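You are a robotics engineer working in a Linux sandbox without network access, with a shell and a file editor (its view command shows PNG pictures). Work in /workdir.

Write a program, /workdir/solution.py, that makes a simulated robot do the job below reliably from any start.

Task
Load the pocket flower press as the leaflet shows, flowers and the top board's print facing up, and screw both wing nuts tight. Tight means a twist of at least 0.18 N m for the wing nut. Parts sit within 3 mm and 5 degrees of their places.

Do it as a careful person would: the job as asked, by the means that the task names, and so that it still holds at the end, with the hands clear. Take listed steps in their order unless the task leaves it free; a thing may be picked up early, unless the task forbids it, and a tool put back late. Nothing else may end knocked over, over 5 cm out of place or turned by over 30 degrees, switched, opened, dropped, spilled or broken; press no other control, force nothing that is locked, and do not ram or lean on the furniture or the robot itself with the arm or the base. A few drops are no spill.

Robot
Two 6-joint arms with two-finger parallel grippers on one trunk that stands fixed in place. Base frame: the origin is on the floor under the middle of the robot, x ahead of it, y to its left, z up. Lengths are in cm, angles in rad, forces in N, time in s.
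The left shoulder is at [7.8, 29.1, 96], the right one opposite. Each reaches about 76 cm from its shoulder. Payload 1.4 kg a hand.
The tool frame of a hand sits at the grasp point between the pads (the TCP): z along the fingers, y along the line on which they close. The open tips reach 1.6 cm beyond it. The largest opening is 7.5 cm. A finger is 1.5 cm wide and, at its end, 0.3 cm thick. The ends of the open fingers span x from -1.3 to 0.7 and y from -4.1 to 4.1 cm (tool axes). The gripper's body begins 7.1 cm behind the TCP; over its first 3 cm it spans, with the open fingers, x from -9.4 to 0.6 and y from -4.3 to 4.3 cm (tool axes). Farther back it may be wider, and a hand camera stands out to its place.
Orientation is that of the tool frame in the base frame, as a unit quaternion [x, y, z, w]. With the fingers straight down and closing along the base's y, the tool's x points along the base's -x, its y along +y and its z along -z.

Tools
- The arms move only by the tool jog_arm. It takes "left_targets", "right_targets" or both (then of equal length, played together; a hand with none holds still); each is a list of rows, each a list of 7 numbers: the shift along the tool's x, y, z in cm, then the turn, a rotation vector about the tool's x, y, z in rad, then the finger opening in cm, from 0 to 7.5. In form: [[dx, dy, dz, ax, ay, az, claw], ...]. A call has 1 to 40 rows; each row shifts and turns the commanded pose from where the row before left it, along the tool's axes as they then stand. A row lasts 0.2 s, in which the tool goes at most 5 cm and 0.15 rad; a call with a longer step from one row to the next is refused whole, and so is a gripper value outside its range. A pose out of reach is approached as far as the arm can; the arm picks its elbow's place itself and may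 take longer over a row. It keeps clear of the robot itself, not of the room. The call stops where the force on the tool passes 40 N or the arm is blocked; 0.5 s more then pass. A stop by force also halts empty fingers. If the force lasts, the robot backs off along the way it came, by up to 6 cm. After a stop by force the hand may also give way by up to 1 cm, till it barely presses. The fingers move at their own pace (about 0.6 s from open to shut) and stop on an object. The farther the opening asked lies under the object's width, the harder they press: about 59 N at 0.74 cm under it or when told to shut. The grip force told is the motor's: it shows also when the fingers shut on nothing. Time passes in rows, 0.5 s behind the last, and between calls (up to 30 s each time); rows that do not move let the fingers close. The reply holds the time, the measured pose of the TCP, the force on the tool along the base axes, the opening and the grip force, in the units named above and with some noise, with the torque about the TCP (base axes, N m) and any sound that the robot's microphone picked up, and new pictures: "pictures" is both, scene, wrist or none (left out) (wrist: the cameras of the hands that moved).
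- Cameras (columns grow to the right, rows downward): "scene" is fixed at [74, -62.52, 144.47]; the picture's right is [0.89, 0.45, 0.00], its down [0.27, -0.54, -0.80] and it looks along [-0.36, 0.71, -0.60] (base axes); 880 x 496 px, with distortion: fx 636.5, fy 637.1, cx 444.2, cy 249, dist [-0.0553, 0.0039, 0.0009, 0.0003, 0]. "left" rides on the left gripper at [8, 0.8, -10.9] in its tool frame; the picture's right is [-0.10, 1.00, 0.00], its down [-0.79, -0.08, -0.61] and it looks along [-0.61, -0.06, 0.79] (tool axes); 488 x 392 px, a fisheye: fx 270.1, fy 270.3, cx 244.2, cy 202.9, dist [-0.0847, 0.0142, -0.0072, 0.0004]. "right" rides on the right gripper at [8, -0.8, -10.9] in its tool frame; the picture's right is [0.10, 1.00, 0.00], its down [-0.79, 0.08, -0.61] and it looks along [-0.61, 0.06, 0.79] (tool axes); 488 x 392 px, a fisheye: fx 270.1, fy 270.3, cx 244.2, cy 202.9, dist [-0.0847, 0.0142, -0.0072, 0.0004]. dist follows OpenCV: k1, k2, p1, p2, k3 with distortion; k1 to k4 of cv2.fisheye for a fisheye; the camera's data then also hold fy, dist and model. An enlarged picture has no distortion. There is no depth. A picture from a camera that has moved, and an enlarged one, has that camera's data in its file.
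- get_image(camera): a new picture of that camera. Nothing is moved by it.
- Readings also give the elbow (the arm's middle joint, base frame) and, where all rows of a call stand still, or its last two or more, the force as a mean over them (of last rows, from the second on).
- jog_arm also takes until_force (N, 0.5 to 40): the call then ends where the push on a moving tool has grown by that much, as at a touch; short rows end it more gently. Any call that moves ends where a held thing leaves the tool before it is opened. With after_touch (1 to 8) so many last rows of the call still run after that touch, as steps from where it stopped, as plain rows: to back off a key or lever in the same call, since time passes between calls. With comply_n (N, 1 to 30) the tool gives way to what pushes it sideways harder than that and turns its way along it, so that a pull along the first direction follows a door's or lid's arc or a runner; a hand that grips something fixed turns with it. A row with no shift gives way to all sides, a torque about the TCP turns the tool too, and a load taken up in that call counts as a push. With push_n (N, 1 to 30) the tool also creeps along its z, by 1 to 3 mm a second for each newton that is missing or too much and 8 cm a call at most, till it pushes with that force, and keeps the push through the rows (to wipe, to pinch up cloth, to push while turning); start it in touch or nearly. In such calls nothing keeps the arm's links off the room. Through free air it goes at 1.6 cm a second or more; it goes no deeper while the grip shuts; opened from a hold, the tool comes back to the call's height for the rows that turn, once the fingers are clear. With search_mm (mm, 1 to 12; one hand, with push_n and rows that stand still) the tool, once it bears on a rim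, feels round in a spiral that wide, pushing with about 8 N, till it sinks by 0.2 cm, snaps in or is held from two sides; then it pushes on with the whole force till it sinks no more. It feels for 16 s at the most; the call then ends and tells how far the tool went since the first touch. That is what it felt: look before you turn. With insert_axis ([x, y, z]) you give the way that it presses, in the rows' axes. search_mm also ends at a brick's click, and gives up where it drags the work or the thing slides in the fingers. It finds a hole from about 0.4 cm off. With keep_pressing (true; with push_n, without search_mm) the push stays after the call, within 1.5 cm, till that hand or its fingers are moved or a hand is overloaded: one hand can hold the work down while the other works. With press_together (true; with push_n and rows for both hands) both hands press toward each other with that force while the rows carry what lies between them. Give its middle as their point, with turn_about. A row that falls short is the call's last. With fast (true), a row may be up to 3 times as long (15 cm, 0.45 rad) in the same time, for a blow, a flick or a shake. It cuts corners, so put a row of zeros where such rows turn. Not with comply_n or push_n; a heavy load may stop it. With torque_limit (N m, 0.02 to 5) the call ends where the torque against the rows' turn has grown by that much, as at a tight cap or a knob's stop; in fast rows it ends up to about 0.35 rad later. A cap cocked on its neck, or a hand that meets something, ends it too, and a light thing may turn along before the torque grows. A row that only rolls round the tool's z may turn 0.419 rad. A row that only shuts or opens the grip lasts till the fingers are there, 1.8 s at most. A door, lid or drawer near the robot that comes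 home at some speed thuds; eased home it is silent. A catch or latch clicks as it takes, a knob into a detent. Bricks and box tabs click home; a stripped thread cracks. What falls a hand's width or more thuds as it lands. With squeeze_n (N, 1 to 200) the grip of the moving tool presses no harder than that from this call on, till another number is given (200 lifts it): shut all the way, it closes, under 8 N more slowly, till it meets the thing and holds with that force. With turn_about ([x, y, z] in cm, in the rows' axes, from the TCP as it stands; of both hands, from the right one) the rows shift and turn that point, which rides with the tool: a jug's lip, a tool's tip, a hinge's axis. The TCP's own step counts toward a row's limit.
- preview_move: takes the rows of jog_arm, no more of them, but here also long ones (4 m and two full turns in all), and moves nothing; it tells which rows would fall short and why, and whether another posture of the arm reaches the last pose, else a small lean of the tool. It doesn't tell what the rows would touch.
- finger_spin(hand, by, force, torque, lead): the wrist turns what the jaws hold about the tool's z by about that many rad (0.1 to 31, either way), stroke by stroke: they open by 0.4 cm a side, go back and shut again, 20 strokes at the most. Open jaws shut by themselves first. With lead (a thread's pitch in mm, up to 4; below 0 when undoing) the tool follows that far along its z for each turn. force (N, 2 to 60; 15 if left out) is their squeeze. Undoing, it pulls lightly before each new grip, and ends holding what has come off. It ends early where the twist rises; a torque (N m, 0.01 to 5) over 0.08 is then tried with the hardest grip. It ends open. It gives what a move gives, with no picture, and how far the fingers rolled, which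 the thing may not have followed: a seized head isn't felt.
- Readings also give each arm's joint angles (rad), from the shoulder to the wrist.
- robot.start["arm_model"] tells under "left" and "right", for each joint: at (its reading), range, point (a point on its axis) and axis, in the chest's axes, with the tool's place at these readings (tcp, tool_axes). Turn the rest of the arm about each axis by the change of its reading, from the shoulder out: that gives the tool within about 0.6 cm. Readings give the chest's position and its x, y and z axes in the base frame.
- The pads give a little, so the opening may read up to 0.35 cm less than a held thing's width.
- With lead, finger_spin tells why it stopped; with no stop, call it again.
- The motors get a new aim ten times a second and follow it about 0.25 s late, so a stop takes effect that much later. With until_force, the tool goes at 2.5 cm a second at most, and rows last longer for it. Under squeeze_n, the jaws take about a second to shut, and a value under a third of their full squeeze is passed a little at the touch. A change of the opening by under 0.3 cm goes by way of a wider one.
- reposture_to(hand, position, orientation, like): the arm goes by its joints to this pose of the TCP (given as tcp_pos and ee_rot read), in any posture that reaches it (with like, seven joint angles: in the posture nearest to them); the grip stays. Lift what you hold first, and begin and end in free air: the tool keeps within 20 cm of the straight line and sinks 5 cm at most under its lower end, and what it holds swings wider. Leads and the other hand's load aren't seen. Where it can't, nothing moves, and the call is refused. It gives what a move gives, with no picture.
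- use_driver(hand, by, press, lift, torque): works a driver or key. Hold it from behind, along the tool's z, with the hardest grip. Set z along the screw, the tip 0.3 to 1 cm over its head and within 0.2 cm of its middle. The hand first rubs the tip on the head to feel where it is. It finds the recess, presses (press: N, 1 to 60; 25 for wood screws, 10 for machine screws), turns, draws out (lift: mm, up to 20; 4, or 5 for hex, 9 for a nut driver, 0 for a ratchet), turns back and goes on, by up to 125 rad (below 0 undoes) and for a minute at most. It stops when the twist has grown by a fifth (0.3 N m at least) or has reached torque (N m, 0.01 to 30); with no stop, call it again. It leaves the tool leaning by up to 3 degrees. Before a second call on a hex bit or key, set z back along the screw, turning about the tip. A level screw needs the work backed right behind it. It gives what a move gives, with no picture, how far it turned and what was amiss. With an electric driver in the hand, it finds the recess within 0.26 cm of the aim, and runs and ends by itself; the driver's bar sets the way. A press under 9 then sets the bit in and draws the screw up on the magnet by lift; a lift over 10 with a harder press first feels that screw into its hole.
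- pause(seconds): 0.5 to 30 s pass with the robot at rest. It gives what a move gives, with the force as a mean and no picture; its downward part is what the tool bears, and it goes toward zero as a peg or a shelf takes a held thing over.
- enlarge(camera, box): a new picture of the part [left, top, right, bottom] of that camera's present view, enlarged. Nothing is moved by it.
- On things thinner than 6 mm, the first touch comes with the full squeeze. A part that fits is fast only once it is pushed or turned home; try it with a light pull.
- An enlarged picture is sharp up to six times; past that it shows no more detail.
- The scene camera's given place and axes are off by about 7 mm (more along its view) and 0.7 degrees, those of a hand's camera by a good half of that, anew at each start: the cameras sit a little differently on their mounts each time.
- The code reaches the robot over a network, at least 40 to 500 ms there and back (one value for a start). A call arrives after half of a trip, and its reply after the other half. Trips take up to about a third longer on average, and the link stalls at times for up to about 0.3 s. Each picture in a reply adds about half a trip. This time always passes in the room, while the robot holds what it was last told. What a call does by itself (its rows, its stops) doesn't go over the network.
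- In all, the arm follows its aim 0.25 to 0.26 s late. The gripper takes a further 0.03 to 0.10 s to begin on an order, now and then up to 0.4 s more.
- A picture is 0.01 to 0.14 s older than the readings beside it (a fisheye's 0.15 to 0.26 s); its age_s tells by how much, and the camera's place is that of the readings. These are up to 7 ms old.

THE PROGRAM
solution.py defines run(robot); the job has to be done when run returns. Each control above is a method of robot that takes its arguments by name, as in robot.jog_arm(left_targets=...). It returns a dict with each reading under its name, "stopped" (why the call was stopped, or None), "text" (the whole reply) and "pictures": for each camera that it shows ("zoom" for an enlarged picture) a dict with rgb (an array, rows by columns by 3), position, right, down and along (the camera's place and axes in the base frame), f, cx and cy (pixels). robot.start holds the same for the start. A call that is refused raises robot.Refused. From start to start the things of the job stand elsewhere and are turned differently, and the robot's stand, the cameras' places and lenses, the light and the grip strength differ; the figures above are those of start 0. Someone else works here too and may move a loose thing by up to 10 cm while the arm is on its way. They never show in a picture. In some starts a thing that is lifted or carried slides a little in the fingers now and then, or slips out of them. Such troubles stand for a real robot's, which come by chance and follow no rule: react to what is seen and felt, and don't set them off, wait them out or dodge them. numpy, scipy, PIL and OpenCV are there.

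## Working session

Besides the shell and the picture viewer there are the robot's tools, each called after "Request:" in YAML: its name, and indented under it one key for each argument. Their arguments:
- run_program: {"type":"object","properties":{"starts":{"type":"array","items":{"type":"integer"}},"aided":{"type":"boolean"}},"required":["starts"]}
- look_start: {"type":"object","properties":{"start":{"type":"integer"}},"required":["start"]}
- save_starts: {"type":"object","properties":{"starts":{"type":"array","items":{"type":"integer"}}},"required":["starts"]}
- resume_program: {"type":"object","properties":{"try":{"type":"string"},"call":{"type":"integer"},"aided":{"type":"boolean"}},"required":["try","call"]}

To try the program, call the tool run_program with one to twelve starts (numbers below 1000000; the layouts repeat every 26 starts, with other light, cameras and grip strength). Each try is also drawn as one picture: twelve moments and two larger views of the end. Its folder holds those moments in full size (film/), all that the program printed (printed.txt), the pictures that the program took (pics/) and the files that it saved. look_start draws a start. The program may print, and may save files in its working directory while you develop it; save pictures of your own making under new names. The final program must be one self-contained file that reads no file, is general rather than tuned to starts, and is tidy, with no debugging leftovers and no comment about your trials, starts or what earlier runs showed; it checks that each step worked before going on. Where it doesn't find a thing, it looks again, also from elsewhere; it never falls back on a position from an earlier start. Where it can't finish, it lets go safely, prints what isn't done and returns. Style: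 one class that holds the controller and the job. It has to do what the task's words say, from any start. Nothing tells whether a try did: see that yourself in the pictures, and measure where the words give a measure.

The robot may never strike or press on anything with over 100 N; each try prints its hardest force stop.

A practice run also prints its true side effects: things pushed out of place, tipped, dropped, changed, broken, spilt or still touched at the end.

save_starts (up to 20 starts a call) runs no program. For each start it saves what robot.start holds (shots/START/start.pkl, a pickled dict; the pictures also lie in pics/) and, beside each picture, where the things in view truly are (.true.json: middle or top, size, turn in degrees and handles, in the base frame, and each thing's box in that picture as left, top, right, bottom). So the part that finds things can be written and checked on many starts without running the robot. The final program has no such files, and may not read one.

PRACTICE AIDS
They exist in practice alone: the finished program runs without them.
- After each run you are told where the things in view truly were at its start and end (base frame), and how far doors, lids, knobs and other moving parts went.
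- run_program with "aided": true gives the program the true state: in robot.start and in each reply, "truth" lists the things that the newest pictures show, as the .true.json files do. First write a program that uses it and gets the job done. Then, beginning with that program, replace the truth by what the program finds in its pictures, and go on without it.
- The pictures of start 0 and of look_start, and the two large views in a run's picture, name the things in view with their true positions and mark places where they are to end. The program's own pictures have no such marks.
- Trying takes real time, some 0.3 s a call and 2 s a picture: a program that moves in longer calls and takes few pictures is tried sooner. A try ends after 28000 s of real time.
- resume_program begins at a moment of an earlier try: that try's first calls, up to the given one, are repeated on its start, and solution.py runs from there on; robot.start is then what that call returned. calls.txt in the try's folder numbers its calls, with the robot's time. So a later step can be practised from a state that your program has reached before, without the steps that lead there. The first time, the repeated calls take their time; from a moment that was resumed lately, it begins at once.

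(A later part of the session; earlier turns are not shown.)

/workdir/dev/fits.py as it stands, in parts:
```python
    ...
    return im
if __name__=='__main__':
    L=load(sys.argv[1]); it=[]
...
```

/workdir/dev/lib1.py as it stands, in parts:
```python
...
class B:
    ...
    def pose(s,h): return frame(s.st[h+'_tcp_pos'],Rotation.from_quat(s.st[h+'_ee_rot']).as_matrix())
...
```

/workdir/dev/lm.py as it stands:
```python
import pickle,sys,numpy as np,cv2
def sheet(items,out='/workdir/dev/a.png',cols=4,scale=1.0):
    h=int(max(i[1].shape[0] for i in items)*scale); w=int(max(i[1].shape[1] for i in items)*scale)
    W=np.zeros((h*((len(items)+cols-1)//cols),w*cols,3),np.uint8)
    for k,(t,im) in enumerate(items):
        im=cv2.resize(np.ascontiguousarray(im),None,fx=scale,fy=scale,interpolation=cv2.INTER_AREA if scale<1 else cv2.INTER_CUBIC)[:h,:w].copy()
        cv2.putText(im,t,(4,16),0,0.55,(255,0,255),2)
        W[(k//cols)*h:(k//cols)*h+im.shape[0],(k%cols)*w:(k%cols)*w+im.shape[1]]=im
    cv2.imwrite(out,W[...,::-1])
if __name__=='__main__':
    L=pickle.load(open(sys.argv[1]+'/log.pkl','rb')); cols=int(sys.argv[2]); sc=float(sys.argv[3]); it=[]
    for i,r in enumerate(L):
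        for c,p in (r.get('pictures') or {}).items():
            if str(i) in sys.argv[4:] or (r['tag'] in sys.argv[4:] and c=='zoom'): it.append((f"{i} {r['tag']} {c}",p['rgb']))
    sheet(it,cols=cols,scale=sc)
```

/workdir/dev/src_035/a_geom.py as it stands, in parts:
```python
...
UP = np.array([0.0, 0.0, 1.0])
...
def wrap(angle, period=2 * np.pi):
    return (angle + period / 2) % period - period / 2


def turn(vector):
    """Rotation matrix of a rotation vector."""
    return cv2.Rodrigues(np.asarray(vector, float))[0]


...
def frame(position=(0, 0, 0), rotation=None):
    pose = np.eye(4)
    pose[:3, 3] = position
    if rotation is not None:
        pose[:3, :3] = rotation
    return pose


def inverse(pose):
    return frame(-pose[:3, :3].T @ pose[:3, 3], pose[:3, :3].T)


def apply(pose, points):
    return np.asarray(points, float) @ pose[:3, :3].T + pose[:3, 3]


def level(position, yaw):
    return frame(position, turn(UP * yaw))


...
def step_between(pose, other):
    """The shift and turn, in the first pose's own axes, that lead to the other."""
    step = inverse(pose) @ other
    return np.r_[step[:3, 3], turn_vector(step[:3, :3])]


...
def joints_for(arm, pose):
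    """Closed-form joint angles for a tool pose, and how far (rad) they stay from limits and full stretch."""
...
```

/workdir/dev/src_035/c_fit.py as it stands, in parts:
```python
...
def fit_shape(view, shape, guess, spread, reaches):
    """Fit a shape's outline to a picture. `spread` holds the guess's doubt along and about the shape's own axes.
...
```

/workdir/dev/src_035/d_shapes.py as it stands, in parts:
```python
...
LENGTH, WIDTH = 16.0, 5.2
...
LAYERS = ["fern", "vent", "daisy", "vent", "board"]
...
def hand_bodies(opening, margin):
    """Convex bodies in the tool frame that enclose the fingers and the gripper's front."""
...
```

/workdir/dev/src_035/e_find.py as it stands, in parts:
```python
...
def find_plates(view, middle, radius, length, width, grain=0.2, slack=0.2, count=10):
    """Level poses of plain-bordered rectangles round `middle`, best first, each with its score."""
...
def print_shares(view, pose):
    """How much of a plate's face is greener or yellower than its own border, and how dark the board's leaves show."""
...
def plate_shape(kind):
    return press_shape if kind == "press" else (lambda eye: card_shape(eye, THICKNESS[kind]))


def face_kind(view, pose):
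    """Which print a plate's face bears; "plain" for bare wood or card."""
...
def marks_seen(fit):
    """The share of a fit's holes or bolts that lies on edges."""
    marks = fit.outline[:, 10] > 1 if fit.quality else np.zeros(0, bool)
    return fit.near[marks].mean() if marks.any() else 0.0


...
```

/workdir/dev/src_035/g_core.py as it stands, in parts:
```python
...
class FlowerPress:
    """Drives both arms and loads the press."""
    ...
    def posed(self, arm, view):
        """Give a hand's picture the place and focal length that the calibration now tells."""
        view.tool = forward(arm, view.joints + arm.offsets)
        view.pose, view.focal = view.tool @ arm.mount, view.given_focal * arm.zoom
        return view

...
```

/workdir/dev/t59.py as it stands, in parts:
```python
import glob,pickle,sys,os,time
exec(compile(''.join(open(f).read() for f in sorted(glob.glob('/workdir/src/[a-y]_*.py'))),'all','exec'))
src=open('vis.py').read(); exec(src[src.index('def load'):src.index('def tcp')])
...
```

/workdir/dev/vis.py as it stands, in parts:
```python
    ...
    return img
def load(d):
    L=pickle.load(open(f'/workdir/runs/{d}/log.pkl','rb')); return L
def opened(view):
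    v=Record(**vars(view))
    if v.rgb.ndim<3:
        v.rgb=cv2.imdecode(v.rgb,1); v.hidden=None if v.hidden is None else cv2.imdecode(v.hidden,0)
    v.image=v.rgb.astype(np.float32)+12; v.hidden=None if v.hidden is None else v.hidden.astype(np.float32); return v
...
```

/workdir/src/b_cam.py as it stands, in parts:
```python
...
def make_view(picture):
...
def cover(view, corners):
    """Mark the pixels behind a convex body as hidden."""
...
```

View /workdir/dev/a.png

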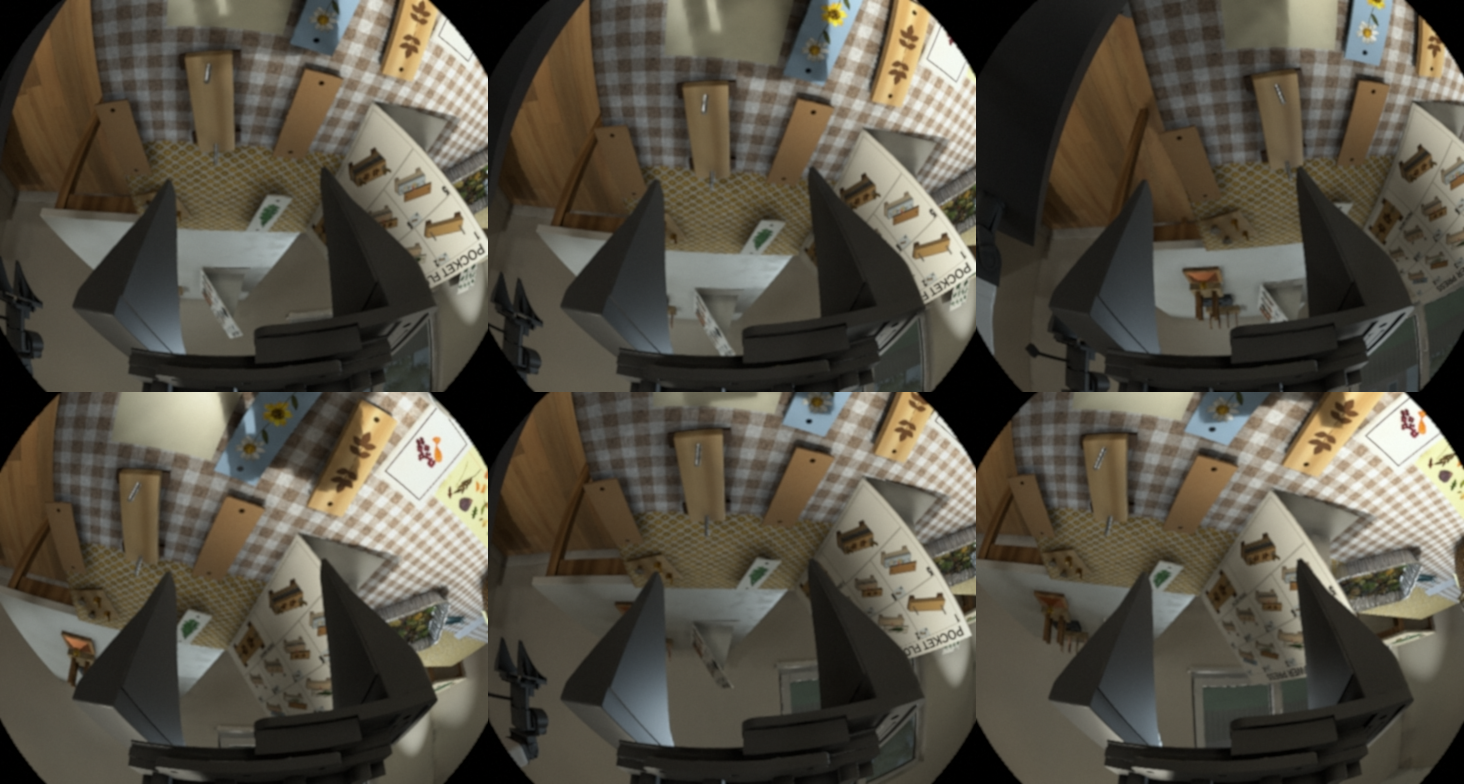

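```bash
cd /workdir/dev; cat > t60.py <<'EOF'
import glob,pickle,sys,os,time,json
exec(compile(''.join(open(f).read() for f in sorted(glob.glob('/workdir/src/[a-y]_*.py'))),'all','exec'))
src=open('vis.py').read(); exec(src[src.index('def load'):src.index('def tcp')])
np.set_printoptions(precision=2,suppress=True,linewidth=200)
def picview(fp,arm,path):
    p=json.load(open(path+'.json')); p['rgb']=cv2.imread(path+'.png')[...,::-1].copy(); view=make_view(p); view.rgb=p['rgb']
    view.joints=joints_for(arm,view.pose@inverse(arm.given_mount))[0]; view.given_focal=view.focal; fp.posed(arm,view)
    for body in hand_bodies(7.5,.12): cover(view,apply(view.tool,body))
    return view
if __name__=='__main__':
    L=load('035_start105'); fp=FlowerPress.__new__(FlowerPress); vars(fp).update(L['points']['s1'][1]); arm=fp.left
    for n in ('052','058','067','072','079'):
        v=picview(fp,arm,f'../runs/035_start105/pics/{n}_left')
        c=find_plates(v,np.array([66,-5,78.1]),22,LENGTH,WIDTH,count=3)
        for x in c[:2]:
            fit=fit_shape(v,card_shape,x.pose,[0.5, 0.4, 0.5, 0.015, 0.015, 0.04],(10,4,3))
            print(n,x.pose[:3,3],'%.2f q%.2f m%.2f'%(x.score,fit.quality,marks_seen(fit)),face_kind(v,fit.pose),vars(print_shares(v,fit.pose) or Record()))
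EOF
python t60.py; cat > t61.py <<'EOF'
from vis import *
L=load(sys.argv[1]); lo,hi=map(int,sys.argv[2:4]); S={s[0]:s for s in L['settles']}
for r in L['log']:
    if not lo<=r['n']<=hi: continue
    T=r.get('truth') or []; b=[t for t in T if t['name']=='pocket press base']; w=[t for t in T if t['name']=='thick washer']
    out=''
    if b and w:
        P=level([*b[0]['centre'][:2],78.2],np.radians(b[0]['yaw'])); c=np.array(max(w,key=lambda t:t['centre'][2])['centre'])
        tip=min((apply(P,(e*6.6,0,3.6)) for e in(-1,1)),key=lambda x:np.linalg.norm(x-c)); h=np.arctan2(tip[1]+30,tip[0]-6)
        out=((c-UP*.2-tip)@turn(UP*h)*10).round(1)
    rows=r['call'][1].get('right_targets',[])
    print(r['n'],r['call'][0],len(rows),out,np.array(r.get('right_joint angles',[]))[[0,1,3,4,5,6]].round(3).tolist() if 'right_joint angles' in r else '',r.get('right_ft_force',''))
    if r['n'] in S: s=S[r['n']]; print('    settle',s[1],s[2],(s[3][:3]*10).round(1),(s[4][:3]*10).round(1))
EOF
python t61.py 035_start85 237 263
```

```text
052 [70.6 -7.  78.1] 0.37 q0.49 m0.54 fern {'green': np.float64(0.3651823674200045), 'yellow': np.float64(0.0), 'leaves': np.float32(0.10552104), 'plain': np.float64(0.5817856343701052), 'border': array([ 4.96, -0.03,  0.09], dtype=float32)}
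052 [73.   5.2 78.1] 0.21 q0.41 m0.00 None {}
058 [70.6 -6.6 78.1] 0.30 q0.42 m0.46 None {}
058 [ 64.2 -13.   78.1] 0.24 q0.46 m0.36 None {}
067 [71.2 -7.2 78.1] 0.31 q0.46 m0.48 fern {'green': np.float64(0.3526515999104945), 'yellow': np.float64(0.0), 'leaves': np.float32(0.08774945), 'plain': np.float64(0.5898411277690758), 'border': array([ 4.89, -0.04,  0.1 ], dtype=float32)}
067 [76.4  4.2 78.1] 0.20 q0.31 m0.00 None {}
072 [70.6 -6.6 78.1] 0.30 q0.41 m0.41 None {}
072 [ 78.2 -11.8  78.1] 0.22 q0.23 m0.03 None {'green': np.float64(0.0), 'yellow': np.float64(0.0), 'leaves': np.float32(0.0021079998), 'plain': np.float64(1.0), 'border': array([ 5.02, -0.08,  0.03], dtype=float32)}
079 [70.6 -6.8 78.1] 0.32 q0.62 m0.68 fern {'green': np.float64(0.5052264808362369), 'yellow': np.float64(0.0), 'leaves': np.float32(0.2911721), 'plain': np.float64(0.4298780487804878), 'border': array([ 4.85, -0.04,  0.09], dtype=float32)}
079 [69.6  7.2 78.1] 0.21 q0.48 m0.00 None {}
237 jog_arm 21 [ 0.1 -0.2 18. ] [0.829, 0.838, 1.173, 0.688, 1.58, -0.07] [-2.9, -3.5, -1.1]
238 enlarge 0 [ 0.1 -0.2 18. ]  
239 jog_arm 4 [ 0.7 -2.3  3. ] [0.833, 0.855, 1.203, 0.641, 1.595, -0.077] [-1.1, -1.5, -0.6]
    settle 2 True [-1.7  1.9  0.2] [-0.1 -0.1  0.3]
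240 jog_arm 3 [ 1.5 -0.2  3. ] [0.834, 0.857, 1.201, 0.641, 1.587, -0.073] [-3.6, -4.5, -1.1]
241 jog_arm 3 [ 1.5 -0.2  3. ] [0.833, 0.857, 1.201, 0.641, 1.583, -0.073] [-6.7, -7.3, -0.7]
242 jog_arm 22 [ 4.3 -0.3  0. ] [0.829, 0.86, 1.208, 0.616, 1.583, -0.073] [2.0, 1.5, 1.7]
243 enlarge 0 [ 4.3 -0.3  0. ]  
244 jog_arm 4 [ 5.   0.4 13. ] [0.831, 0.855, 1.162, 0.674, 1.585, -0.073] [4.0, 6.0, -1.0]
245 enlarge 0 [ 5.   0.4 13. ]  
246 jog_arm 4 [ 0.8 -0.9  1. ] [0.834, 0.853, 1.213, 0.63, 1.588, -0.073] [0.0, 0.2, 0.5]
    settle 3 True [-0.2  1.2  2.2] [-0.1  0.   0.8]
247 jog_arm 3 [ 1.5 -0.2  2. ] [0.833, 0.853, 1.213, 0.628, 1.587, -0.073] [2.2, 2.9, 0.8]
248 jog_arm 3 [0.8 0.5 2. ] [0.833, 0.853, 1.211, 0.63, 1.583, -0.073] [-2.4, -2.1, -1.1]
249 jog_arm 3 [ 1.5 -0.2  3. ] [0.833, 0.852, 1.213, 0.628, 1.583, -0.073] [-2.8, -3.6, 0.1]
250 jog_arm 22 [ 4.3 -0.3  0. ] [0.831, 0.857, 1.22, 0.604, 1.585, -0.075] [-3.1, -3.4, 3.0]
251 enlarge 0 [ 4.3 -0.3  0. ]  
252 jog_arm 4 [ 5.7 -0.4 14. ] [0.833, 0.845, 1.182, 0.653, 1.588, -0.075] [-1.6, -3.6, -0.3]
253 enlarge 0 [ 5.7 -0.4 14. ]  
254 jog_arm 4 [ 1.5 -0.2  4. ] [0.833, 0.845, 1.222, 0.623, 1.587, -0.075] [3.2, 2.3, -0.3]
    settle 6 True [-1.1 -0.2 -0.7] [-0.3 -0.2 -0.5]
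255 jog_arm 3 [0.8 0.5 4. ] [0.833, 0.845, 1.22, 0.625, 1.585, -0.077] [-0.3, 0.7, 1.0]
256 jog_arm 3 [0.8 0.5 4. ] [0.833, 0.845, 1.22, 0.625, 1.585, -0.077] [-2.8, -2.8, -0.4]
257 jog_arm 3 [0.8 0.5 4. ] [0.833, 0.845, 1.218, 0.625, 1.585, -0.077] [-2.3, -3.9, -0.2]
258 jog_arm 3 [ 1.5 -0.2  4. ] [0.833, 0.845, 1.22, 0.625, 1.585, -0.077] [-1.2, -1.6, -0.1]
259 jog_arm 3 [ 1.5 -0.2  4. ] [0.833, 0.845, 1.218, 0.625, 1.587, -0.077] [-1.5, -2.4, -0.2]
260 jog_arm 3 [0.8 0.5 4. ] [0.831, 0.846, 1.218, 0.628, 1.583, -0.077] [-5.2, -5.6, -1.6]
261 jog_arm 22 [ 1.7 -1.6  0. ] [0.831, 0.85, 1.23, 0.597, 1.583, -0.079] [2.4, 1.9, 3.4]
262 enlarge 0 [ 1.7 -1.6  0. ]  
263 jog_arm 4 [ 3.8 -0.9 14. ] [0.833, 0.846, 1.178, 0.656, 1.585, -0.079] [0.5, 0.6, 0.1]
```

```bash
cd /workdir; grep -H "lower_card.*False" runs/03[45]*/log.txt | sed 's/runs.//; s/.log.txt:/ /; s/lower_card<[0-9]* left -> False//' | cut -c1-100; for k in 85 93 96 98 99 100 102; do echo == $k; grep "see_part<\|tip_by_washer\|thread_part" runs/035_start$k/log.txt | awk '/see_part</{printf "%s%s,%s,%s ", "", $(NF-2),$(NF-1),$NF} /tip_by/{printf "n%s,%s,%s ", $(NF-2),$(NF-1),$NF} /thread_part/{print "|"}'; done
```

```text
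034_start54 77  q 0.83 ['[0.4 -0.9 -0.2]', '[0.3 -0.3 -4.2]']
034_start54 90  q 0.83 ['[-1.0 -0.3 -1.4]', '[-1.0 -1.0 -2.0]']
034_start54 102  q 0.81 ['[-2.5 -0.9 -0.9]', '[-2.5 0.2 -1.8]']
034_start54 179  q 0.78 ['[1.9 0.1 1.4]', '[1.9 0.3 -1.7]']
034_start63 67  q 0.63 ['[10.0 2.0 1.1]', '[10.0 2.1 0.2]']
034_start65 64  q 0.81 ['[12.2 2.8 -4.5]', '[12.0 1.6 3.4]']
034_start65 71  q 0.80 ['[11.5 3.2 -4.3]', '[11.3 2.8 4.0]']
034_start65 77  q 0.59 ['[6.6 1.9 -6.9]', '[6.2 0.8 3.4]']
034_start65 87  q 0.77 ['[9.5 2.1 2.3]', '[9.5 2.2 1.5]']
034_start65 97  q 0.60 ['[5.2 2.8 -7.4]', '[4.7 1.9 3.6]']
034_start65 134  q 0.73 ['[11.7 1.9 1.9]', '[11.7 2.5 1.8]']
034_start65 223  q 0.77 ['[-0.6 -0.5 0.6]', '[-0.6 -0.2 -1.1]']
034_start66 150  q 0.86 ['[-2.5 -0.8 -1.4]', '[-2.5 -0.2 -1.8]']
034_start71 149  q 0.82 ['[2.7 0.5 0.2]', '[2.7 0.2 -1.6]']
034_start77 135  q 0.75 ['[0.3 0.9 0.6]', '[0.2 0.9 -1.8]']
034_start77 144  q 0.76 ['[0.4 0.9 0.1]', '[0.4 1.0 -1.5]']
035_start102 134  q 0.82 ['[1.2 0.3 0.8]', '[1.2 0.3 -0.6]']
035_start85 58  q 0.67 ['[10.5 1.1 -1.1]', '[10.5 1.8 -1.3]']
035_start85 93  q 0.85 ['[3.2 0.7 -0.7]', '[3.2 0.1 -2.3]']
035_start96 88  q 0.78 ['[1.0 -1.4 -1.2]', '[1.0 -2.2 -1.8]']
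035_start96 157  q 0.75 ['[1.6 -0.2 0.2]', '[1.6 0.8 -0.9]']
035_start96 166  q 0.76 ['[1.9 0.5 0.3]', '[1.9 0.7 -1.6]']
035_start98 61  q 0.47 0.82 ['[35.1 0.5 -9.1]', '[34.4 -1.0 3.7]']
== 85
[-0.5,-0.9,19.5] [-0.3,-0.1,-9.0] |
[-0.1,-1.3,18.0] [3.6,-0.4,0.2] [4.5,-0.6,13.4] [4.2,-0.8,-0.3] [5.3,-1.1,14.2] [2.5,-0.6,-0.3] [4.8,-0.8,14.8] [3.4,0.5,0.0] [3.9,0.4,13.9] [5.1,-0.7,-0.2] [3.0,-0.7,10.0] [4.0,-1.0,0.5] [5.4,-1.2,13.3] [-0.9,-0.8,-7.2] |
[0.5,-1.1,15.9] n[0.6,-2.6,17.4] [-0.6,-2.7,0.4] n[-0.5,-0.6,-1.3] |
[-1.6,-1.1,11.3] n[-2.0,3.1,11.3] [-2.5,-1.2,0.6] n[-0.9,-0.3,-1.3] |
== 93
[1.8,-0.1,18.1] [0.7,-0.4,-6.6] |
[1.6,-0.4,16.1] [1.4,0.2,-5.7] |
[-0.6,-2.3,13.8] n[-2.1,-3.9,14.2] [0.6,-1.4,4.3] n[0.6,0.0,3.9] [7.6,0.1,6.6] n[8.5,-1.5,7.4] [-0.7,-4.2,0.0] n[-0.1,-0.6,-1.2] |
[-2.5,-1.6,11.1] n[-5.1,-0.8,10.5] [-2.5,-0.8,4.1] n[-0.5,-0.2,-1.3] |
== 96
[0.8,-2.2,19.9] [2.3,-0.2,-1.4] [2.3,-0.3,13.0] [3.7,-0.8,-0.1] [5.1,-0.9,14.4] [2.1,0.1,-0.3] [4.1,0.1,13.2] [3.2,0.9,0.4] [4.3,1.0,13.0] [3.5,-0.2,0.0] [6.3,-0.2,14.9] [2.1,-0.8,-0.3] [3.0,-0.8,12.6] [-0.1,-0.2,-8.3] |
[2.1,-1.8,15.9] [-1.4,0.2,-4.6] |
[0.9,-2.3,14.2] n[-1.5,-4.1,15.2] [-4.6,-8.0,2.0] n[-0.6,-0.4,-1.3] |
[0.7,-2.1,12.6] n[-2.3,-2.1,12.1] [0.3,-1.4,-0.4] n[0.5,-0.3,-1.4] |
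== 98
[-1.1,-2.7,17.4] [0.2,-0.7,-1.4] [-0.8,-0.5,14.1] [0.3,-0.0,-6.8] |
[-0.6,-3.2,14.7] [0.7,-0.4,0.1] [0.7,-0.5,13.6] [0.9,-0.3,0.2] [0.7,-0.6,15.0] [0.4,0.3,-5.4] |
[0.7,-2.5,15.3] n[0.1,-1.6,15.8] [-3.2,-2.1,2.3] n[-0.8,-0.5,-1.1] |
[-1.6,-1.9,11.8] n[-3.9,-1.8,10.6] [-4.2,-2.2,0.8] n[-0.0,-0.2,-1.1] |
== 99
[-1.6,-1.8,16.7] [0.0,0.2,-1.0] [-0.9,0.2,15.2] [-1.6,0.7,-6.3] |
[-1.4,-1.3,17.7] [-0.1,-0.1,-6.0] |
[-0.0,-1.0,13.5] n[-2.9,-2.2,14.1] [-1.7,-3.6,1.8] n[-0.1,0.6,-1.2] |
[0.7,-2.1,13.5] n[-2.1,-1.1,12.3] [-2.1,-1.3,0.5] n[-0.4,-0.7,-1.3] |
== 100
[-1.3,-0.1,16.6] [0.2,0.1,-5.4] |
[-1.9,-1.2,17.3] [1.1,0.2,0.5] [0.8,0.6,11.4] [-0.3,0.2,-4.6] |
[-0.2,-2.8,13.7] n[-1.3,-3.5,14.4] [0.6,-4.6,-0.6] n[-0.0,0.5,-1.5] |
[-2.5,-2.6,12.9] n[-6.2,-3.8,11.7] [-3.7,-0.0,3.3] n[0.8,-0.2,-1.7] |
== 102
[0.1,-0.5,17.6] [0.6,0.3,-1.5] [-2.2,0.8,15.7] [-1.3,0.2,-5.8] |
[-0.0,0.3,18.4] [0.1,0.7,-7.4] |
[1.4,0.4,15.0] n[-1.3,0.3,16.0] [-2.3,-3.7,-0.6] n[0.7,0.1,-1.3] |
[-0.8,-0.3,10.9] n[-2.8,-0.4,10.4] [-2.6,-3.4,-0.4] n[0.4,-0.1,-1.4] |
```

```bash
cd /workdir; sed -n '/CP s1 /,/CP s2/p' runs/035_start98/log.txt | cut -c1-150; sed -n '/CP s1 /,/CP s2/p' runs/035_start85/log.txt | cut -c1-150; cd dev; cat > t62.py <<'EOF'
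from vis import *
L=load(sys.argv[1]); lo,hi=map(int,sys.argv[2:4]); S={s[0]:s for s in L['settles']}
for r in L['log']:
    if not lo<=r['n']<=hi: continue
    T=r.get('truth') or []; b=[t for t in T if t['name']=='pocket press base']; w=[t for t in T if t['name']==sys.argv[4]]
    out=''
    if b and w:
        P=level([*b[0]['centre'][:2],78.2],wrap(np.radians(b[0]['yaw']),np.pi)); w=max(w,key=lambda t:t['centre'][2]); c=np.array(w['centre'])
        out='%s t%s press %s'%((apply(inverse(P),c)-UP*3.8).round(2),w.get('tilt'),b[0]['centre'][:2])
    rows=r['call'][1].get('left_targets',[])
    print(r['n'],r['call'][0],len(rows),out,np.array(r.get('left_joint angles',[]))[[0,1,3,4,5,6]].round(3).tolist() if 'left_joint angles' in r else '',r.get('left_ft_force',''))
    if r['n'] in S: s=S[r['n']]; print('    settle',s[1],s[2],(s[3]*[10,10,10,57,57,57]).round(1),(s[4]*[10,10,10,57,57,57]).round(1))
EOF
python t62.py 035_start98 50 62 "fern blotter"; python t62.py 035_start85 48 59 "fern blotter"
```

```text
39 CP s1 t89 wall175
41 sight_card<40 left fern -> ((62.29 -11.06 78.07 | -0.2 0.2 -84.9) True) q 0.78 
49 take_card<39 left fern -> True q 0.78 5.15
50 see_card<49 left -> rec q 0.53 0.53 (-3.42 0.09 4.59 | 0.3 -44.9 179.2)
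52 see_card<51 left -> rec q 0.54 (-3.44 0.12 4.68 | 1.4 -45.0 179.5)
55 find_press<53 left -> rec q 0.77 (43.19 1.35 78.20 | 0.0 -0.0 -49.0)
57 see_card<56 left -> rec q 0.53 (-3.17 0.05 4.40 | 0.2 -44.3 178.5)
61 see_card<60 left -> rec q 0.47 0.82 (-6.22 0.07 6.18 | -0.4 -38.7 179.3)
61 lower_card<57 left -> False q 0.47 0.82 ['[35.1 0.5 -9.1]', '[34.4 -1.0 3.7]']
65 find_press<63 left -> rec q 0.74 (43.11 1.22 78.20 | 0.0 -0.0 -49.3)
67 see_card<66 left -> rec q 0.70 (-6.23 0.08 6.22 | -0.5 -38.8 179.2)
73 see_card<72 left -> rec q 0.71 (-6.22 0.07 6.20 | -0.5 -38.8 179.3)
73 lower_card<67 left -> True q 0.71 ['[-1.2 0.4 -11.8]', '[-1.2 0.5 -12.4]']
74 thread_card<50 left -> True q 0.70 0.73 0.71 
77 layer_is_on<76 left fern -> True q 0.72 0.88 0.88 
77 CP s2 t172 wall311
39 CP s1 t102 wall192
41 sight_card<40 left fern -> ((62.56 -5.24 77.94 | -0.1 0.2 -50.0) True) q 0.84 
47 take_card<39 left fern -> True q 0.84 5.18
48 see_card<47 left -> rec q 0.46 0.65 (-5.00 -0.06 5.11 | 0.7 -37.6 -179.0)
50 see_card<49 left -> rec q 0.72 (-4.97 -0.04 5.09 | 0.9 -37.6 -178.9)
53 find_press<51 left -> rec q 0.77 (45.00 3.66 78.20 | 0.0 -0.0 -48.4)
55 see_card<54 left -> rec q 0.69 (-4.71 -0.04 5.38 | 0.7 -41.2 -178.8)
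58 see_card<57 left -> rec q 0.67 (-4.61 -0.02 5.65 | 0.4 -43.6 -179.2)
58 lower_card<55 left -> False q 0.67 ['[10.5 1.1 -1.1]', '[10.5 1.8 -1.3]']
62 find_press<60 left -> rec q 0.76 (44.99 3.59 78.20 | 0.0 -0.0 -48.7)
64 see_card<63 left -> rec q 0.75 (-4.59 -0.02 5.63 | 0.5 -43.7 -179.2)
72 see_card<71 left -> rec q 0.58 (-4.56 -0.03 5.59 | 0.1 -43.7 -179.3)
72 lower_card<64 left -> True q 0.58 ['[-0.6 -1.0 -13.7]', '[-0.6 -0.8 -13.5]']
73 thread_card<48 left -> True q 0.75 0.74 0.58 
76 layer_is_on<75 left fern -> True q 0.77 0.90 0.87 
76 CP s2 t188 wall333
50 enlarge 0 [23.02  6.36  0.6 ] t1 press [42.5, 2.0]  
51 jog_arm 24 [ 2.51 -0.46  0.6 ] t2 press [42.5, 2.0] [0.585, 0.281, 2.272, -0.119, 1.407, -0.25] [-1.4, 0.6, -2.1]
52 enlarge 0 [ 2.51 -0.46  0.6 ] t2 press [42.5, 2.0]  
53 jog_arm 4 [ 2.86 -0.37  4.2 ] t3 press [42.5, 2.0] [0.593, 0.19, 2.241, -0.033, 1.426, -0.258] [1.4, 0.1, -0.1]
54 jog_arm 21 [10.67 -9.67  1.  ] t33 press [42.5, 2.0] [0.894, 1.014, 0.667, 1.295, 1.648, 0.195] [3.7, -4.9, 0.9]
55 enlarge 0 [10.67 -9.67  1.  ] t33 press [42.5, 2.0]  
56 jog_arm 24 [ 2.43 -0.26  0.9 ] t3 press [42.5, 2.0] [0.597, 0.269, 2.288, -0.138, 1.442, -0.243] [-0.9, 1.6, -1.8]
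57 enlarge 0 [ 2.43 -0.26  0.9 ] t3 press [42.5, 2.0]  
58 jog_arm 4 [ 3.41 -0.05  0.3 ] t2 press [42.5, 2.0] [0.586, 0.319, 2.243, -0.136, 1.421, -0.248] [-0.4, 0.5, -0.8]
    settle 1 True [ 0.3  0.7 -0.3 -0.1 -0.  -0. ] [-0.1  0.5 -0.4 -0.3  0.2  0.2]
59 jog_arm 3 [3.47 0.03 0.3 ] t2 press [42.5, 2.0] [0.586, 0.319, 2.243, -0.136, 1.422, -0.253] [0.1, -0.2, -0.2]
60 jog_arm 28 [ 3.47  0.03 -0.3 ] t6 press [42.5, 2.0] [0.586, 0.365, 2.26, -0.201, 1.422, -0.251] [-0.3, -0.9, -1.1]
61 enlarge 0 [ 3.47  0.03 -0.3 ] t6 press [42.5, 2.0]  
62 jog_arm 5 [3.75 0.05 2.5 ] t7 press [42.5, 2.0] [0.586, 0.293, 2.225, -0.106, 1.422, -0.251] [0.0, 0.6, 1.1]
48 enlarge 0 [18.18  7.04  1.6 ] t4 press [46.2, 3.9]  
49 jog_arm 25 [-0.19  0.84  1.3 ] t0 press [46.2, 3.9] [0.49, 0.257, 2.18, -0.005, 1.391, -0.202] [-0.2, -0.7, 0.2]
50 enlarge 0 [-0.19  0.84  1.3 ] t0 press [46.2, 3.9]  
51 jog_arm 4 [-0.18  0.7   3.8 ] t0 press [46.2, 3.9] [0.49, 0.202, 2.133, 0.094, 1.386, -0.206] [-0.2, 0.1, 0.5]
52 jog_arm 18 [10.   -8.33  2.7 ] t23 press [46.2, 3.9] [0.813, 0.894, 0.866, 1.054, 1.634, 0.288] [-3.1, 4.5, -2.5]
53 enlarge 0 [10.   -8.33  2.7 ] t23 press [46.2, 3.9]  
54 jog_arm 20 [-0.13 -0.15  0.8 ] t4 press [46.2, 3.9] [0.508, 0.255, 2.185, -0.007, 1.382, -0.209] [1.1, -0.3, 0.1]
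55 enlarge 0 [-0.13 -0.15  0.8 ] t4 press [46.2, 3.9]  
56 jog_arm 6 [ 0.09 -0.35  0.4 ] t0 press [46.2, 3.9] [0.506, 0.257, 2.265, -0.15, 1.367, -0.188] [1.8, -1.3, -0.2]
    settle 0 True [ 0.3  0.4 -0.7  0.   0.  -0.2] [ 0.3  0.4 -0.7  0.   0.  -0.2]
57 jog_arm 28 [ 1.   -0.09 -0.  ] t1 press [46.2, 3.8] [0.506, 0.288, 2.278, -0.234, 1.363, -0.185] [-0.4, 0.6, 3.4]
58 enlarge 0 [ 1.   -0.09 -0.  ] t1 press [46.2, 3.8]  
59 jog_arm 5 [1.13 0.06 2.4 ] t1 press [46.2, 3.8] [0.506, 0.223, 2.238, -0.136, 1.361, -0.187] [-0.4, 0.6, 0.6]
```

```bash
cd /workdir/dev; cat > t63.py <<'EOF'
from vis import *
import os,time
merit=lambda f: f.quality+marks_seen(f)
rows=[]
for run in sorted(r for r in os.listdir('../runs') if r[:3] in sys.argv[1:]):
    L=load(run); by={}; pts=sorted((p[0],a) for a,p in L['points'].items())
    for f in L['fits']:
        if f.who.endswith('/see_card'): by.setdefault(f.n,[]).append(f)
    for n,fs in by.items():
        step=[a for k,a in pts if k<n][-1]; kind=LAYERS[int(step[1:])-1]; f=fs[-1]; rows.append((merit(f.fit),f.fit.quality))
        if merit(f.fit)<1.35:
            v=opened(f.view); g=fs[0].guess; t=time.time()
            fits=[fit_shape(v,plate_shape(kind),g@frame((x,0,0)),[0.8,0.3,0.8,0.06,0.2,0.08],(80,40,12,4)) for x in (0,-2,2)]
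            print(run[:3],run[9:],n,kind,len(fs),'q%.2f m%.2f sh%.2f'%(f.fit.quality,marks_seen(f.fit),f.fit.shown),step_between(g,f.fit.pose)[[0,2,4]],'|',*['%.2f %.2f %s'%(x.quality,marks_seen(x),step_between(g,x.pose)[[0,2,4]]) for x in fits],'%.1f'%(time.time()-t))
r=np.array(rows); print(len(r),np.percentile(r,[1,5,10,25,50],0))
EOF
python t63.py 034 035
```

```text
034 54 191 board 1 q0.66 m0.66 sh0.87 [ 0.01  0.01 -0.  ] | 0.63 0.66 [ 0.    0.01 -0.  ] 0.43 0.37 [-1.89 -0.09  0.02] 0.46 0.62 [ 2.51 -0.12 -0.01] 0.5
034 63 63 fern 1 q0.61 m0.61 sh0.92 [ 0.14 -0.42  0.06] | 0.43 0.95 [ 3.24 -1.49  0.17] 0.44 0.70 [-3.45  0.07  0.09] 0.50 0.97 [ 4.55 -1.57  0.15] 0.5
034 63 75 fern 1 q0.66 m0.62 sh0.92 [-0.25  0.03 -0.  ] | 0.64 0.61 [-0.26  0.03 -0.  ] 0.66 0.93 [-0.48 -0.49  0.07] 0.64 0.62 [-0.24  0.03 -0.  ] 0.5
034 63 99 vent 1 q0.73 m0.61 sh0.88 [ 0.05 -0.03 -0.  ] | 0.63 0.53 [ 0.05 -0.04 -0.  ] 0.43 0.24 [-1.02  0.02 -0.01] 0.63 0.55 [ 0.05 -0.04 -0.  ] 0.4
034 64 114 vent 1 q0.68 m0.65 sh0.88 [-0.02  0.02  0.01] | 0.65 0.66 [-0.02  0.01  0.01] 0.53 0.48 [-0.51  0.04 -0.02] 0.65 0.66 [-0.02  0.01  0.01] 0.4
034 64 135 board 1 q0.66 m0.66 sh0.87 [-0.01  0.02  0.  ] | 0.60 0.53 [ 0.05 -0.07 -0.  ] 0.46 0.48 [-2.15 -0.02  0.01] 0.61 0.61 [ 0.03 -0.03 -0.  ] 0.4
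034 65 77 fern 1 q0.59 m0.46 sh0.91 [-0.14  0.42 -0.05] | 0.77 0.78 [ 0.01  0.45 -0.06] 0.76 0.78 [ 0.01  0.45 -0.06] 0.76 0.78 [ 0.02  0.45 -0.06] 0.5
034 65 97 fern 1 q0.60 m0.49 sh0.90 [-0.17  0.5  -0.06] | 0.78 0.80 [-0.02  0.53 -0.07] 0.49 0.50 [-2.88  0.34 -0.06] 0.78 0.80 [-0.02  0.53 -0.07] 0.5
034 66 52 fern 1 q0.70 m0.61 sh0.92 [ 0.16 -0.09 -0.  ] | 0.68 0.68 [ 0.14 -0.08 -0.  ] 0.43 0.41 [-2.47 -0.11  0.02] 0.69 0.64 [ 0.19 -0.1  -0.  ] 0.4
034 66 81 vent 1 q0.68 m0.61 sh0.88 [-0.02  0.03  0.  ] | 0.62 0.60 [-0.    0.01 -0.  ] 0.38 0.27 [-1.87  0.34 -0.08] 0.64 0.59 [ 0. -0. -0.] 0.4
034 68 63 fern 1 q0.59 m0.70 sh0.93 [-0.01 -0.01  0.  ] | 0.58 0.70 [-0.01 -0.01  0.  ] 0.58 0.70 [-0.01 -0.01  0.  ] 0.57 0.70 [-0.   -0.01  0.  ] 0.5
034 77 56 fern 1 q0.69 m0.60 sh0.89 [ 0.17 -0.59  0.07] | 0.82 0.88 [ 0.01 -0.58  0.08] 0.82 0.88 [ 0.01 -0.58  0.08] 0.82 0.88 [ 0.02 -0.58  0.08] 0.4
034 77 77 vent 1 q0.72 m0.60 sh0.88 [ 0.   -0.01  0.  ] | 0.70 0.66 [ 0.01 -0.02  0.  ] 0.51 0.45 [-0.27  0.04 -0.01] 0.70 0.67 [ 0.01 -0.02  0.  ] 0.4
034 77 155 board 1 q0.67 m0.62 sh0.87 [ 0.02 -0.01 -0.  ] | 0.63 0.64 [ 0.03 -0.02 -0.  ] 0.43 0.48 [-2.14 -0.16 -0.01] 0.45 0.55 [ 2.52 -0.12  0.  ] 0.5
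035 100 76 vent 1 q0.68 m0.66 sh0.89 [ 0.02 -0.03 -0.  ] | 0.63 0.65 [ 0.03 -0.05 -0.01] 0.38 0.37 [-1.54  0.23 -0.07] 0.63 0.65 [ 0.03 -0.05 -0.01] 0.4
035 85 48 fern 2 q0.65 m0.65 sh0.89 [ 0.01 -0.55  0.08] | 0.65 0.65 [ 0.01 -0.55  0.08] 0.43 0.47 [-2.96 -0.29  0.09] 0.65 0.65 [ 0.01 -0.55  0.08] 0.5
035 85 72 fern 1 q0.58 m0.62 sh0.89 [-0.04  0.01  0.  ] | 0.55 0.57 [-0.03  0.01 -0.  ] 0.55 0.57 [-0.03  0.01  0.  ] 0.44 0.72 [1.33 0.31 0.08] 0.5
035 85 188 board 1 q0.67 m0.66 sh0.88 [ 0. -0. -0.] | 0.63 0.64 [ 0. -0. -0.] 0.44 0.36 [-1.71 -0.18  0.01] 0.44 0.54 [ 2.45 -0.14  0.02] 0.5
035 93 53 fern 1 q0.64 m0.69 sh0.89 [ 0.03 -0.04  0.  ] | 0.63 0.68 [ 0.04 -0.04  0.  ] 0.33 0.39 [-2.59 -0.05  0.03] 0.52 0.64 [ 0.11 -0.06  0.  ] 0.5
035 93 80 vent 1 q0.65 m0.67 sh0.88 [-0.02  0.03  0.  ] | 0.59 0.66 [-0.02  0.03  0.  ] 0.58 0.66 [-0.01  0.03  0.  ] 0.58 0.66 [-0.01  0.03  0.  ] 0.4
035 96 69 fern 1 q0.72 m0.61 sh0.91 [ 0.02  0.01 -0.  ] | 0.72 0.60 [ 0.02  0.01 -0.  ] 0.42 0.32 [-2.36 -0.    0.01] 0.48 0.48 [ 4.11  0.03 -0.  ] 0.5
035 96 97 vent 1 q0.69 m0.62 sh0.87 [ 0.03 -0.03 -0.  ] | 0.63 0.57 [ 0.04 -0.04 -0.  ] 0.51 0.46 [ 0.19 -0.07  0.  ] 0.63 0.58 [ 0.04 -0.04 -0.  ] 0.4
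035 96 176 board 1 q0.66 m0.60 sh0.87 [ 0.02 -0.01  0.  ] | 0.64 0.64 [ 0.03 -0.02  0.  ] 0.34 0.28 [-1.52 -0.16  0.04] 0.64 0.64 [ 0.03 -0.02  0.  ] 0.5
035 98 50 fern 2 q0.53 m0.45 sh0.85 [-1.46  0.18 -0.01] | 0.53 0.45 [-1.46  0.18 -0.01] 0.52 0.45 [-1.47  0.18 -0.01] 0.81 0.70 [ 1.71  0.22 -0.01] 0.5
035 98 52 fern 1 q0.54 m0.71 sh0.85 [ 0.07 -0.05  0.  ] | 0.53 0.70 [ 0.06 -0.05  0.  ] 0.51 0.70 [-0.2  -0.04  0.  ] 0.72 0.76 [ 3.2  -0.01  0.  ] 0.4
035 98 57 fern 1 q0.53 m0.71 sh0.88 [-0.39  0.   -0.01] | 0.55 0.71 [-0.23  0.02 -0.01] 0.54 0.68 [ 0.05  0.01 -0.  ] 0.73 0.74 [ 3.19  0.06 -0.01] 0.4
035 98 152 board 1 q0.65 m0.64 sh0.88 [ 0.07 -0.13  0.  ] | 0.61 0.62 [ 0.07 -0.15  0.  ] 0.41 0.41 [-2.05 -0.16  0.01] 0.61 0.62 [ 0.07 -0.14  0.  ] 0.4
348 [[1.2  0.58]
 [1.32 0.66]
 [1.38 0.69]
 [1.47 0.73]
 [1.61 0.77]]
```

```bash
cd /workdir; grep -h "CP f\|search_parts\|sight_part\|take_part" runs/035_start1003/log.txt | tail -8 | cut -c1-170;  grep -h "CP f\|search_parts\|sight_part\|take_part" runs/035_start1001/log.txt | tail -12 | cut -c1-170; grep -h "CP [fd]" runs/035_start1014/log.txt; for k in 1001 1003 1014; do ls runs/035_start$k/pics | grep png | tail -32 | sed 's/.png//' | tr '\n' ' '; echo; done
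```

```text
169 sight_part<167 right washer -> None q 0.56 0.53 0.36 
171 take_part<166 right washer -> False q 0.56 0.53 0.36 4.05 p47
173 search_parts<171 right nut -> None q [('nut', array([51.71, -9.06, 77.01]), 1.57), ('nut', array([ 56.3, -12.4,  77. ]), 1.54)]
175 sight_part<174 right nut -> (51.75 -8.89 77.41 | 0.5 -0.3 143.7) q 0.88 
178 sight_part<177 right nut -> (51.69 -8.84 77.48 | 0.4 -0.6 144.0) q 0.83 
180 take_part<173 right nut -> True q 0.88 0.83 3.25 p30
184 CP f3 t371 wall516
186 search_parts<184 right nut -> None q [('nut', array([ 56.28, -12.43,  77.08]), 1.54)]
113 sight_part<112 right washer -> (45.18 -17.52 77.99 | -0.6 0.7 1.7) q 0.85 
115 take_part<107 right washer -> True q 0.88 0.85 1.94 p18
119 CP f2 t236 wall348
121 search_parts<119 right washer -> None q [('washer', array([ 45.54, -13.14,  74.12]), 1.38), ('nut', array([ 52.48, -18.88,  76.86]), 1.63), ('nut', array([ 48.59, -14
124 sight_part<122 right washer -> None q 0.33 0.33 0.31 
126 take_part<121 right washer -> False q 0.33 0.33 0.31 4.1 p18
128 search_parts<126 right nut -> None q [('washer', array([ 44.89, -13.55,  76.29]), 1.17), ('nut', array([ 48.48, -14.76,  77.04]), 1.52), ('nut', array([ 52.36, -18.88
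130 sight_part<129 right nut -> (48.43 -14.61 77.28 | 0.9 -0.1 131.9) q 0.90 
137 sight_part<136 right nut -> (48.39 -14.52 77.34 | 0.9 -0.3 132.0) q 0.84 
139 take_part<128 right nut -> True q 0.90 0.84 3.27 p18
143 CP f3 t276 wall393
145 search_parts<143 right nut -> None q [('washer', array([ 45.19, -13.39,  74.79]), 1.45), ('nut', array([ 52.44, -18.98,  76.96]), 1.63)]
63 CP d0 t135 wall279
75 CP f0 t156 wall312
106 CP d1 t207 wall406
120 CP f1 t232 wall442
122 CP d2 t234 wall447
136 CP f2 t257 wall477
188 CP d3 t371 wall653
202 CP f3 t394 wall678
047_zoom 049_zoom 052_zoom 058_zoom 060_zoom 063_zoom 066_zoom 072_right 074_zoom 077_zoom 085_zoom 090_zoom 096_zoom 098_zoom 109_zoom 114_zoom 117_zoom 121_zoom 127_right 129_zoom 131_zoom 134_zoom 138_zoom 145_right 147_zoom 149_zoom 150_zoom 155_zoom 157_zoom 165_zoom 172_right 174_zoom 
143_zoom 145_zoom 147_zoom 149_zoom 152_zoom 154_zoom 156_zoom 159_zoom 161_zoom 163_zoom 166_zoom 168_zoom 170_zoom 172_zoom 175_zoom 177_zoom 179_zoom 181_zoom 184_zoom 186_zoom 188_zoom 190_zoom 193_zoom 195_zoom 197_zoom 199_zoom 200_zoom 205_zoom 207_zoom 211_zoom 217_right 219_zoom 
164_right 166_zoom 168_zoom 171_zoom 173_zoom 175_zoom 177_zoom 180_zoom 182_zoom 184_zoom 187_zoom 189_zoom 191_zoom 193_zoom 196_zoom 198_zoom 200_zoom 202_zoom 204_zoom 207_zoom 209_zoom 211_zoom 213_zoom 216_zoom 218_zoom 220_zoom 222_zoom 224_zoom 227_zoom 231_zoom 237_right 239_zoom 
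```

```bash
cd /workdir/runs; python - <<'EOF'
import cv2,numpy as np
ims=[cv2.resize(cv2.imread(f'035_start{k}/pics/{n}_zoom.png'),(440,440)) for k,n in ((1003,219),(1001,174),(1001,149),(1014,166),(1014,239),(1003,199))]
cv2.imwrite('/workdir/dev/a.png',np.vstack([np.hstack(ims[:3]),np.hstack(ims[3:])]))
EOF
```

```text
(no output)
```

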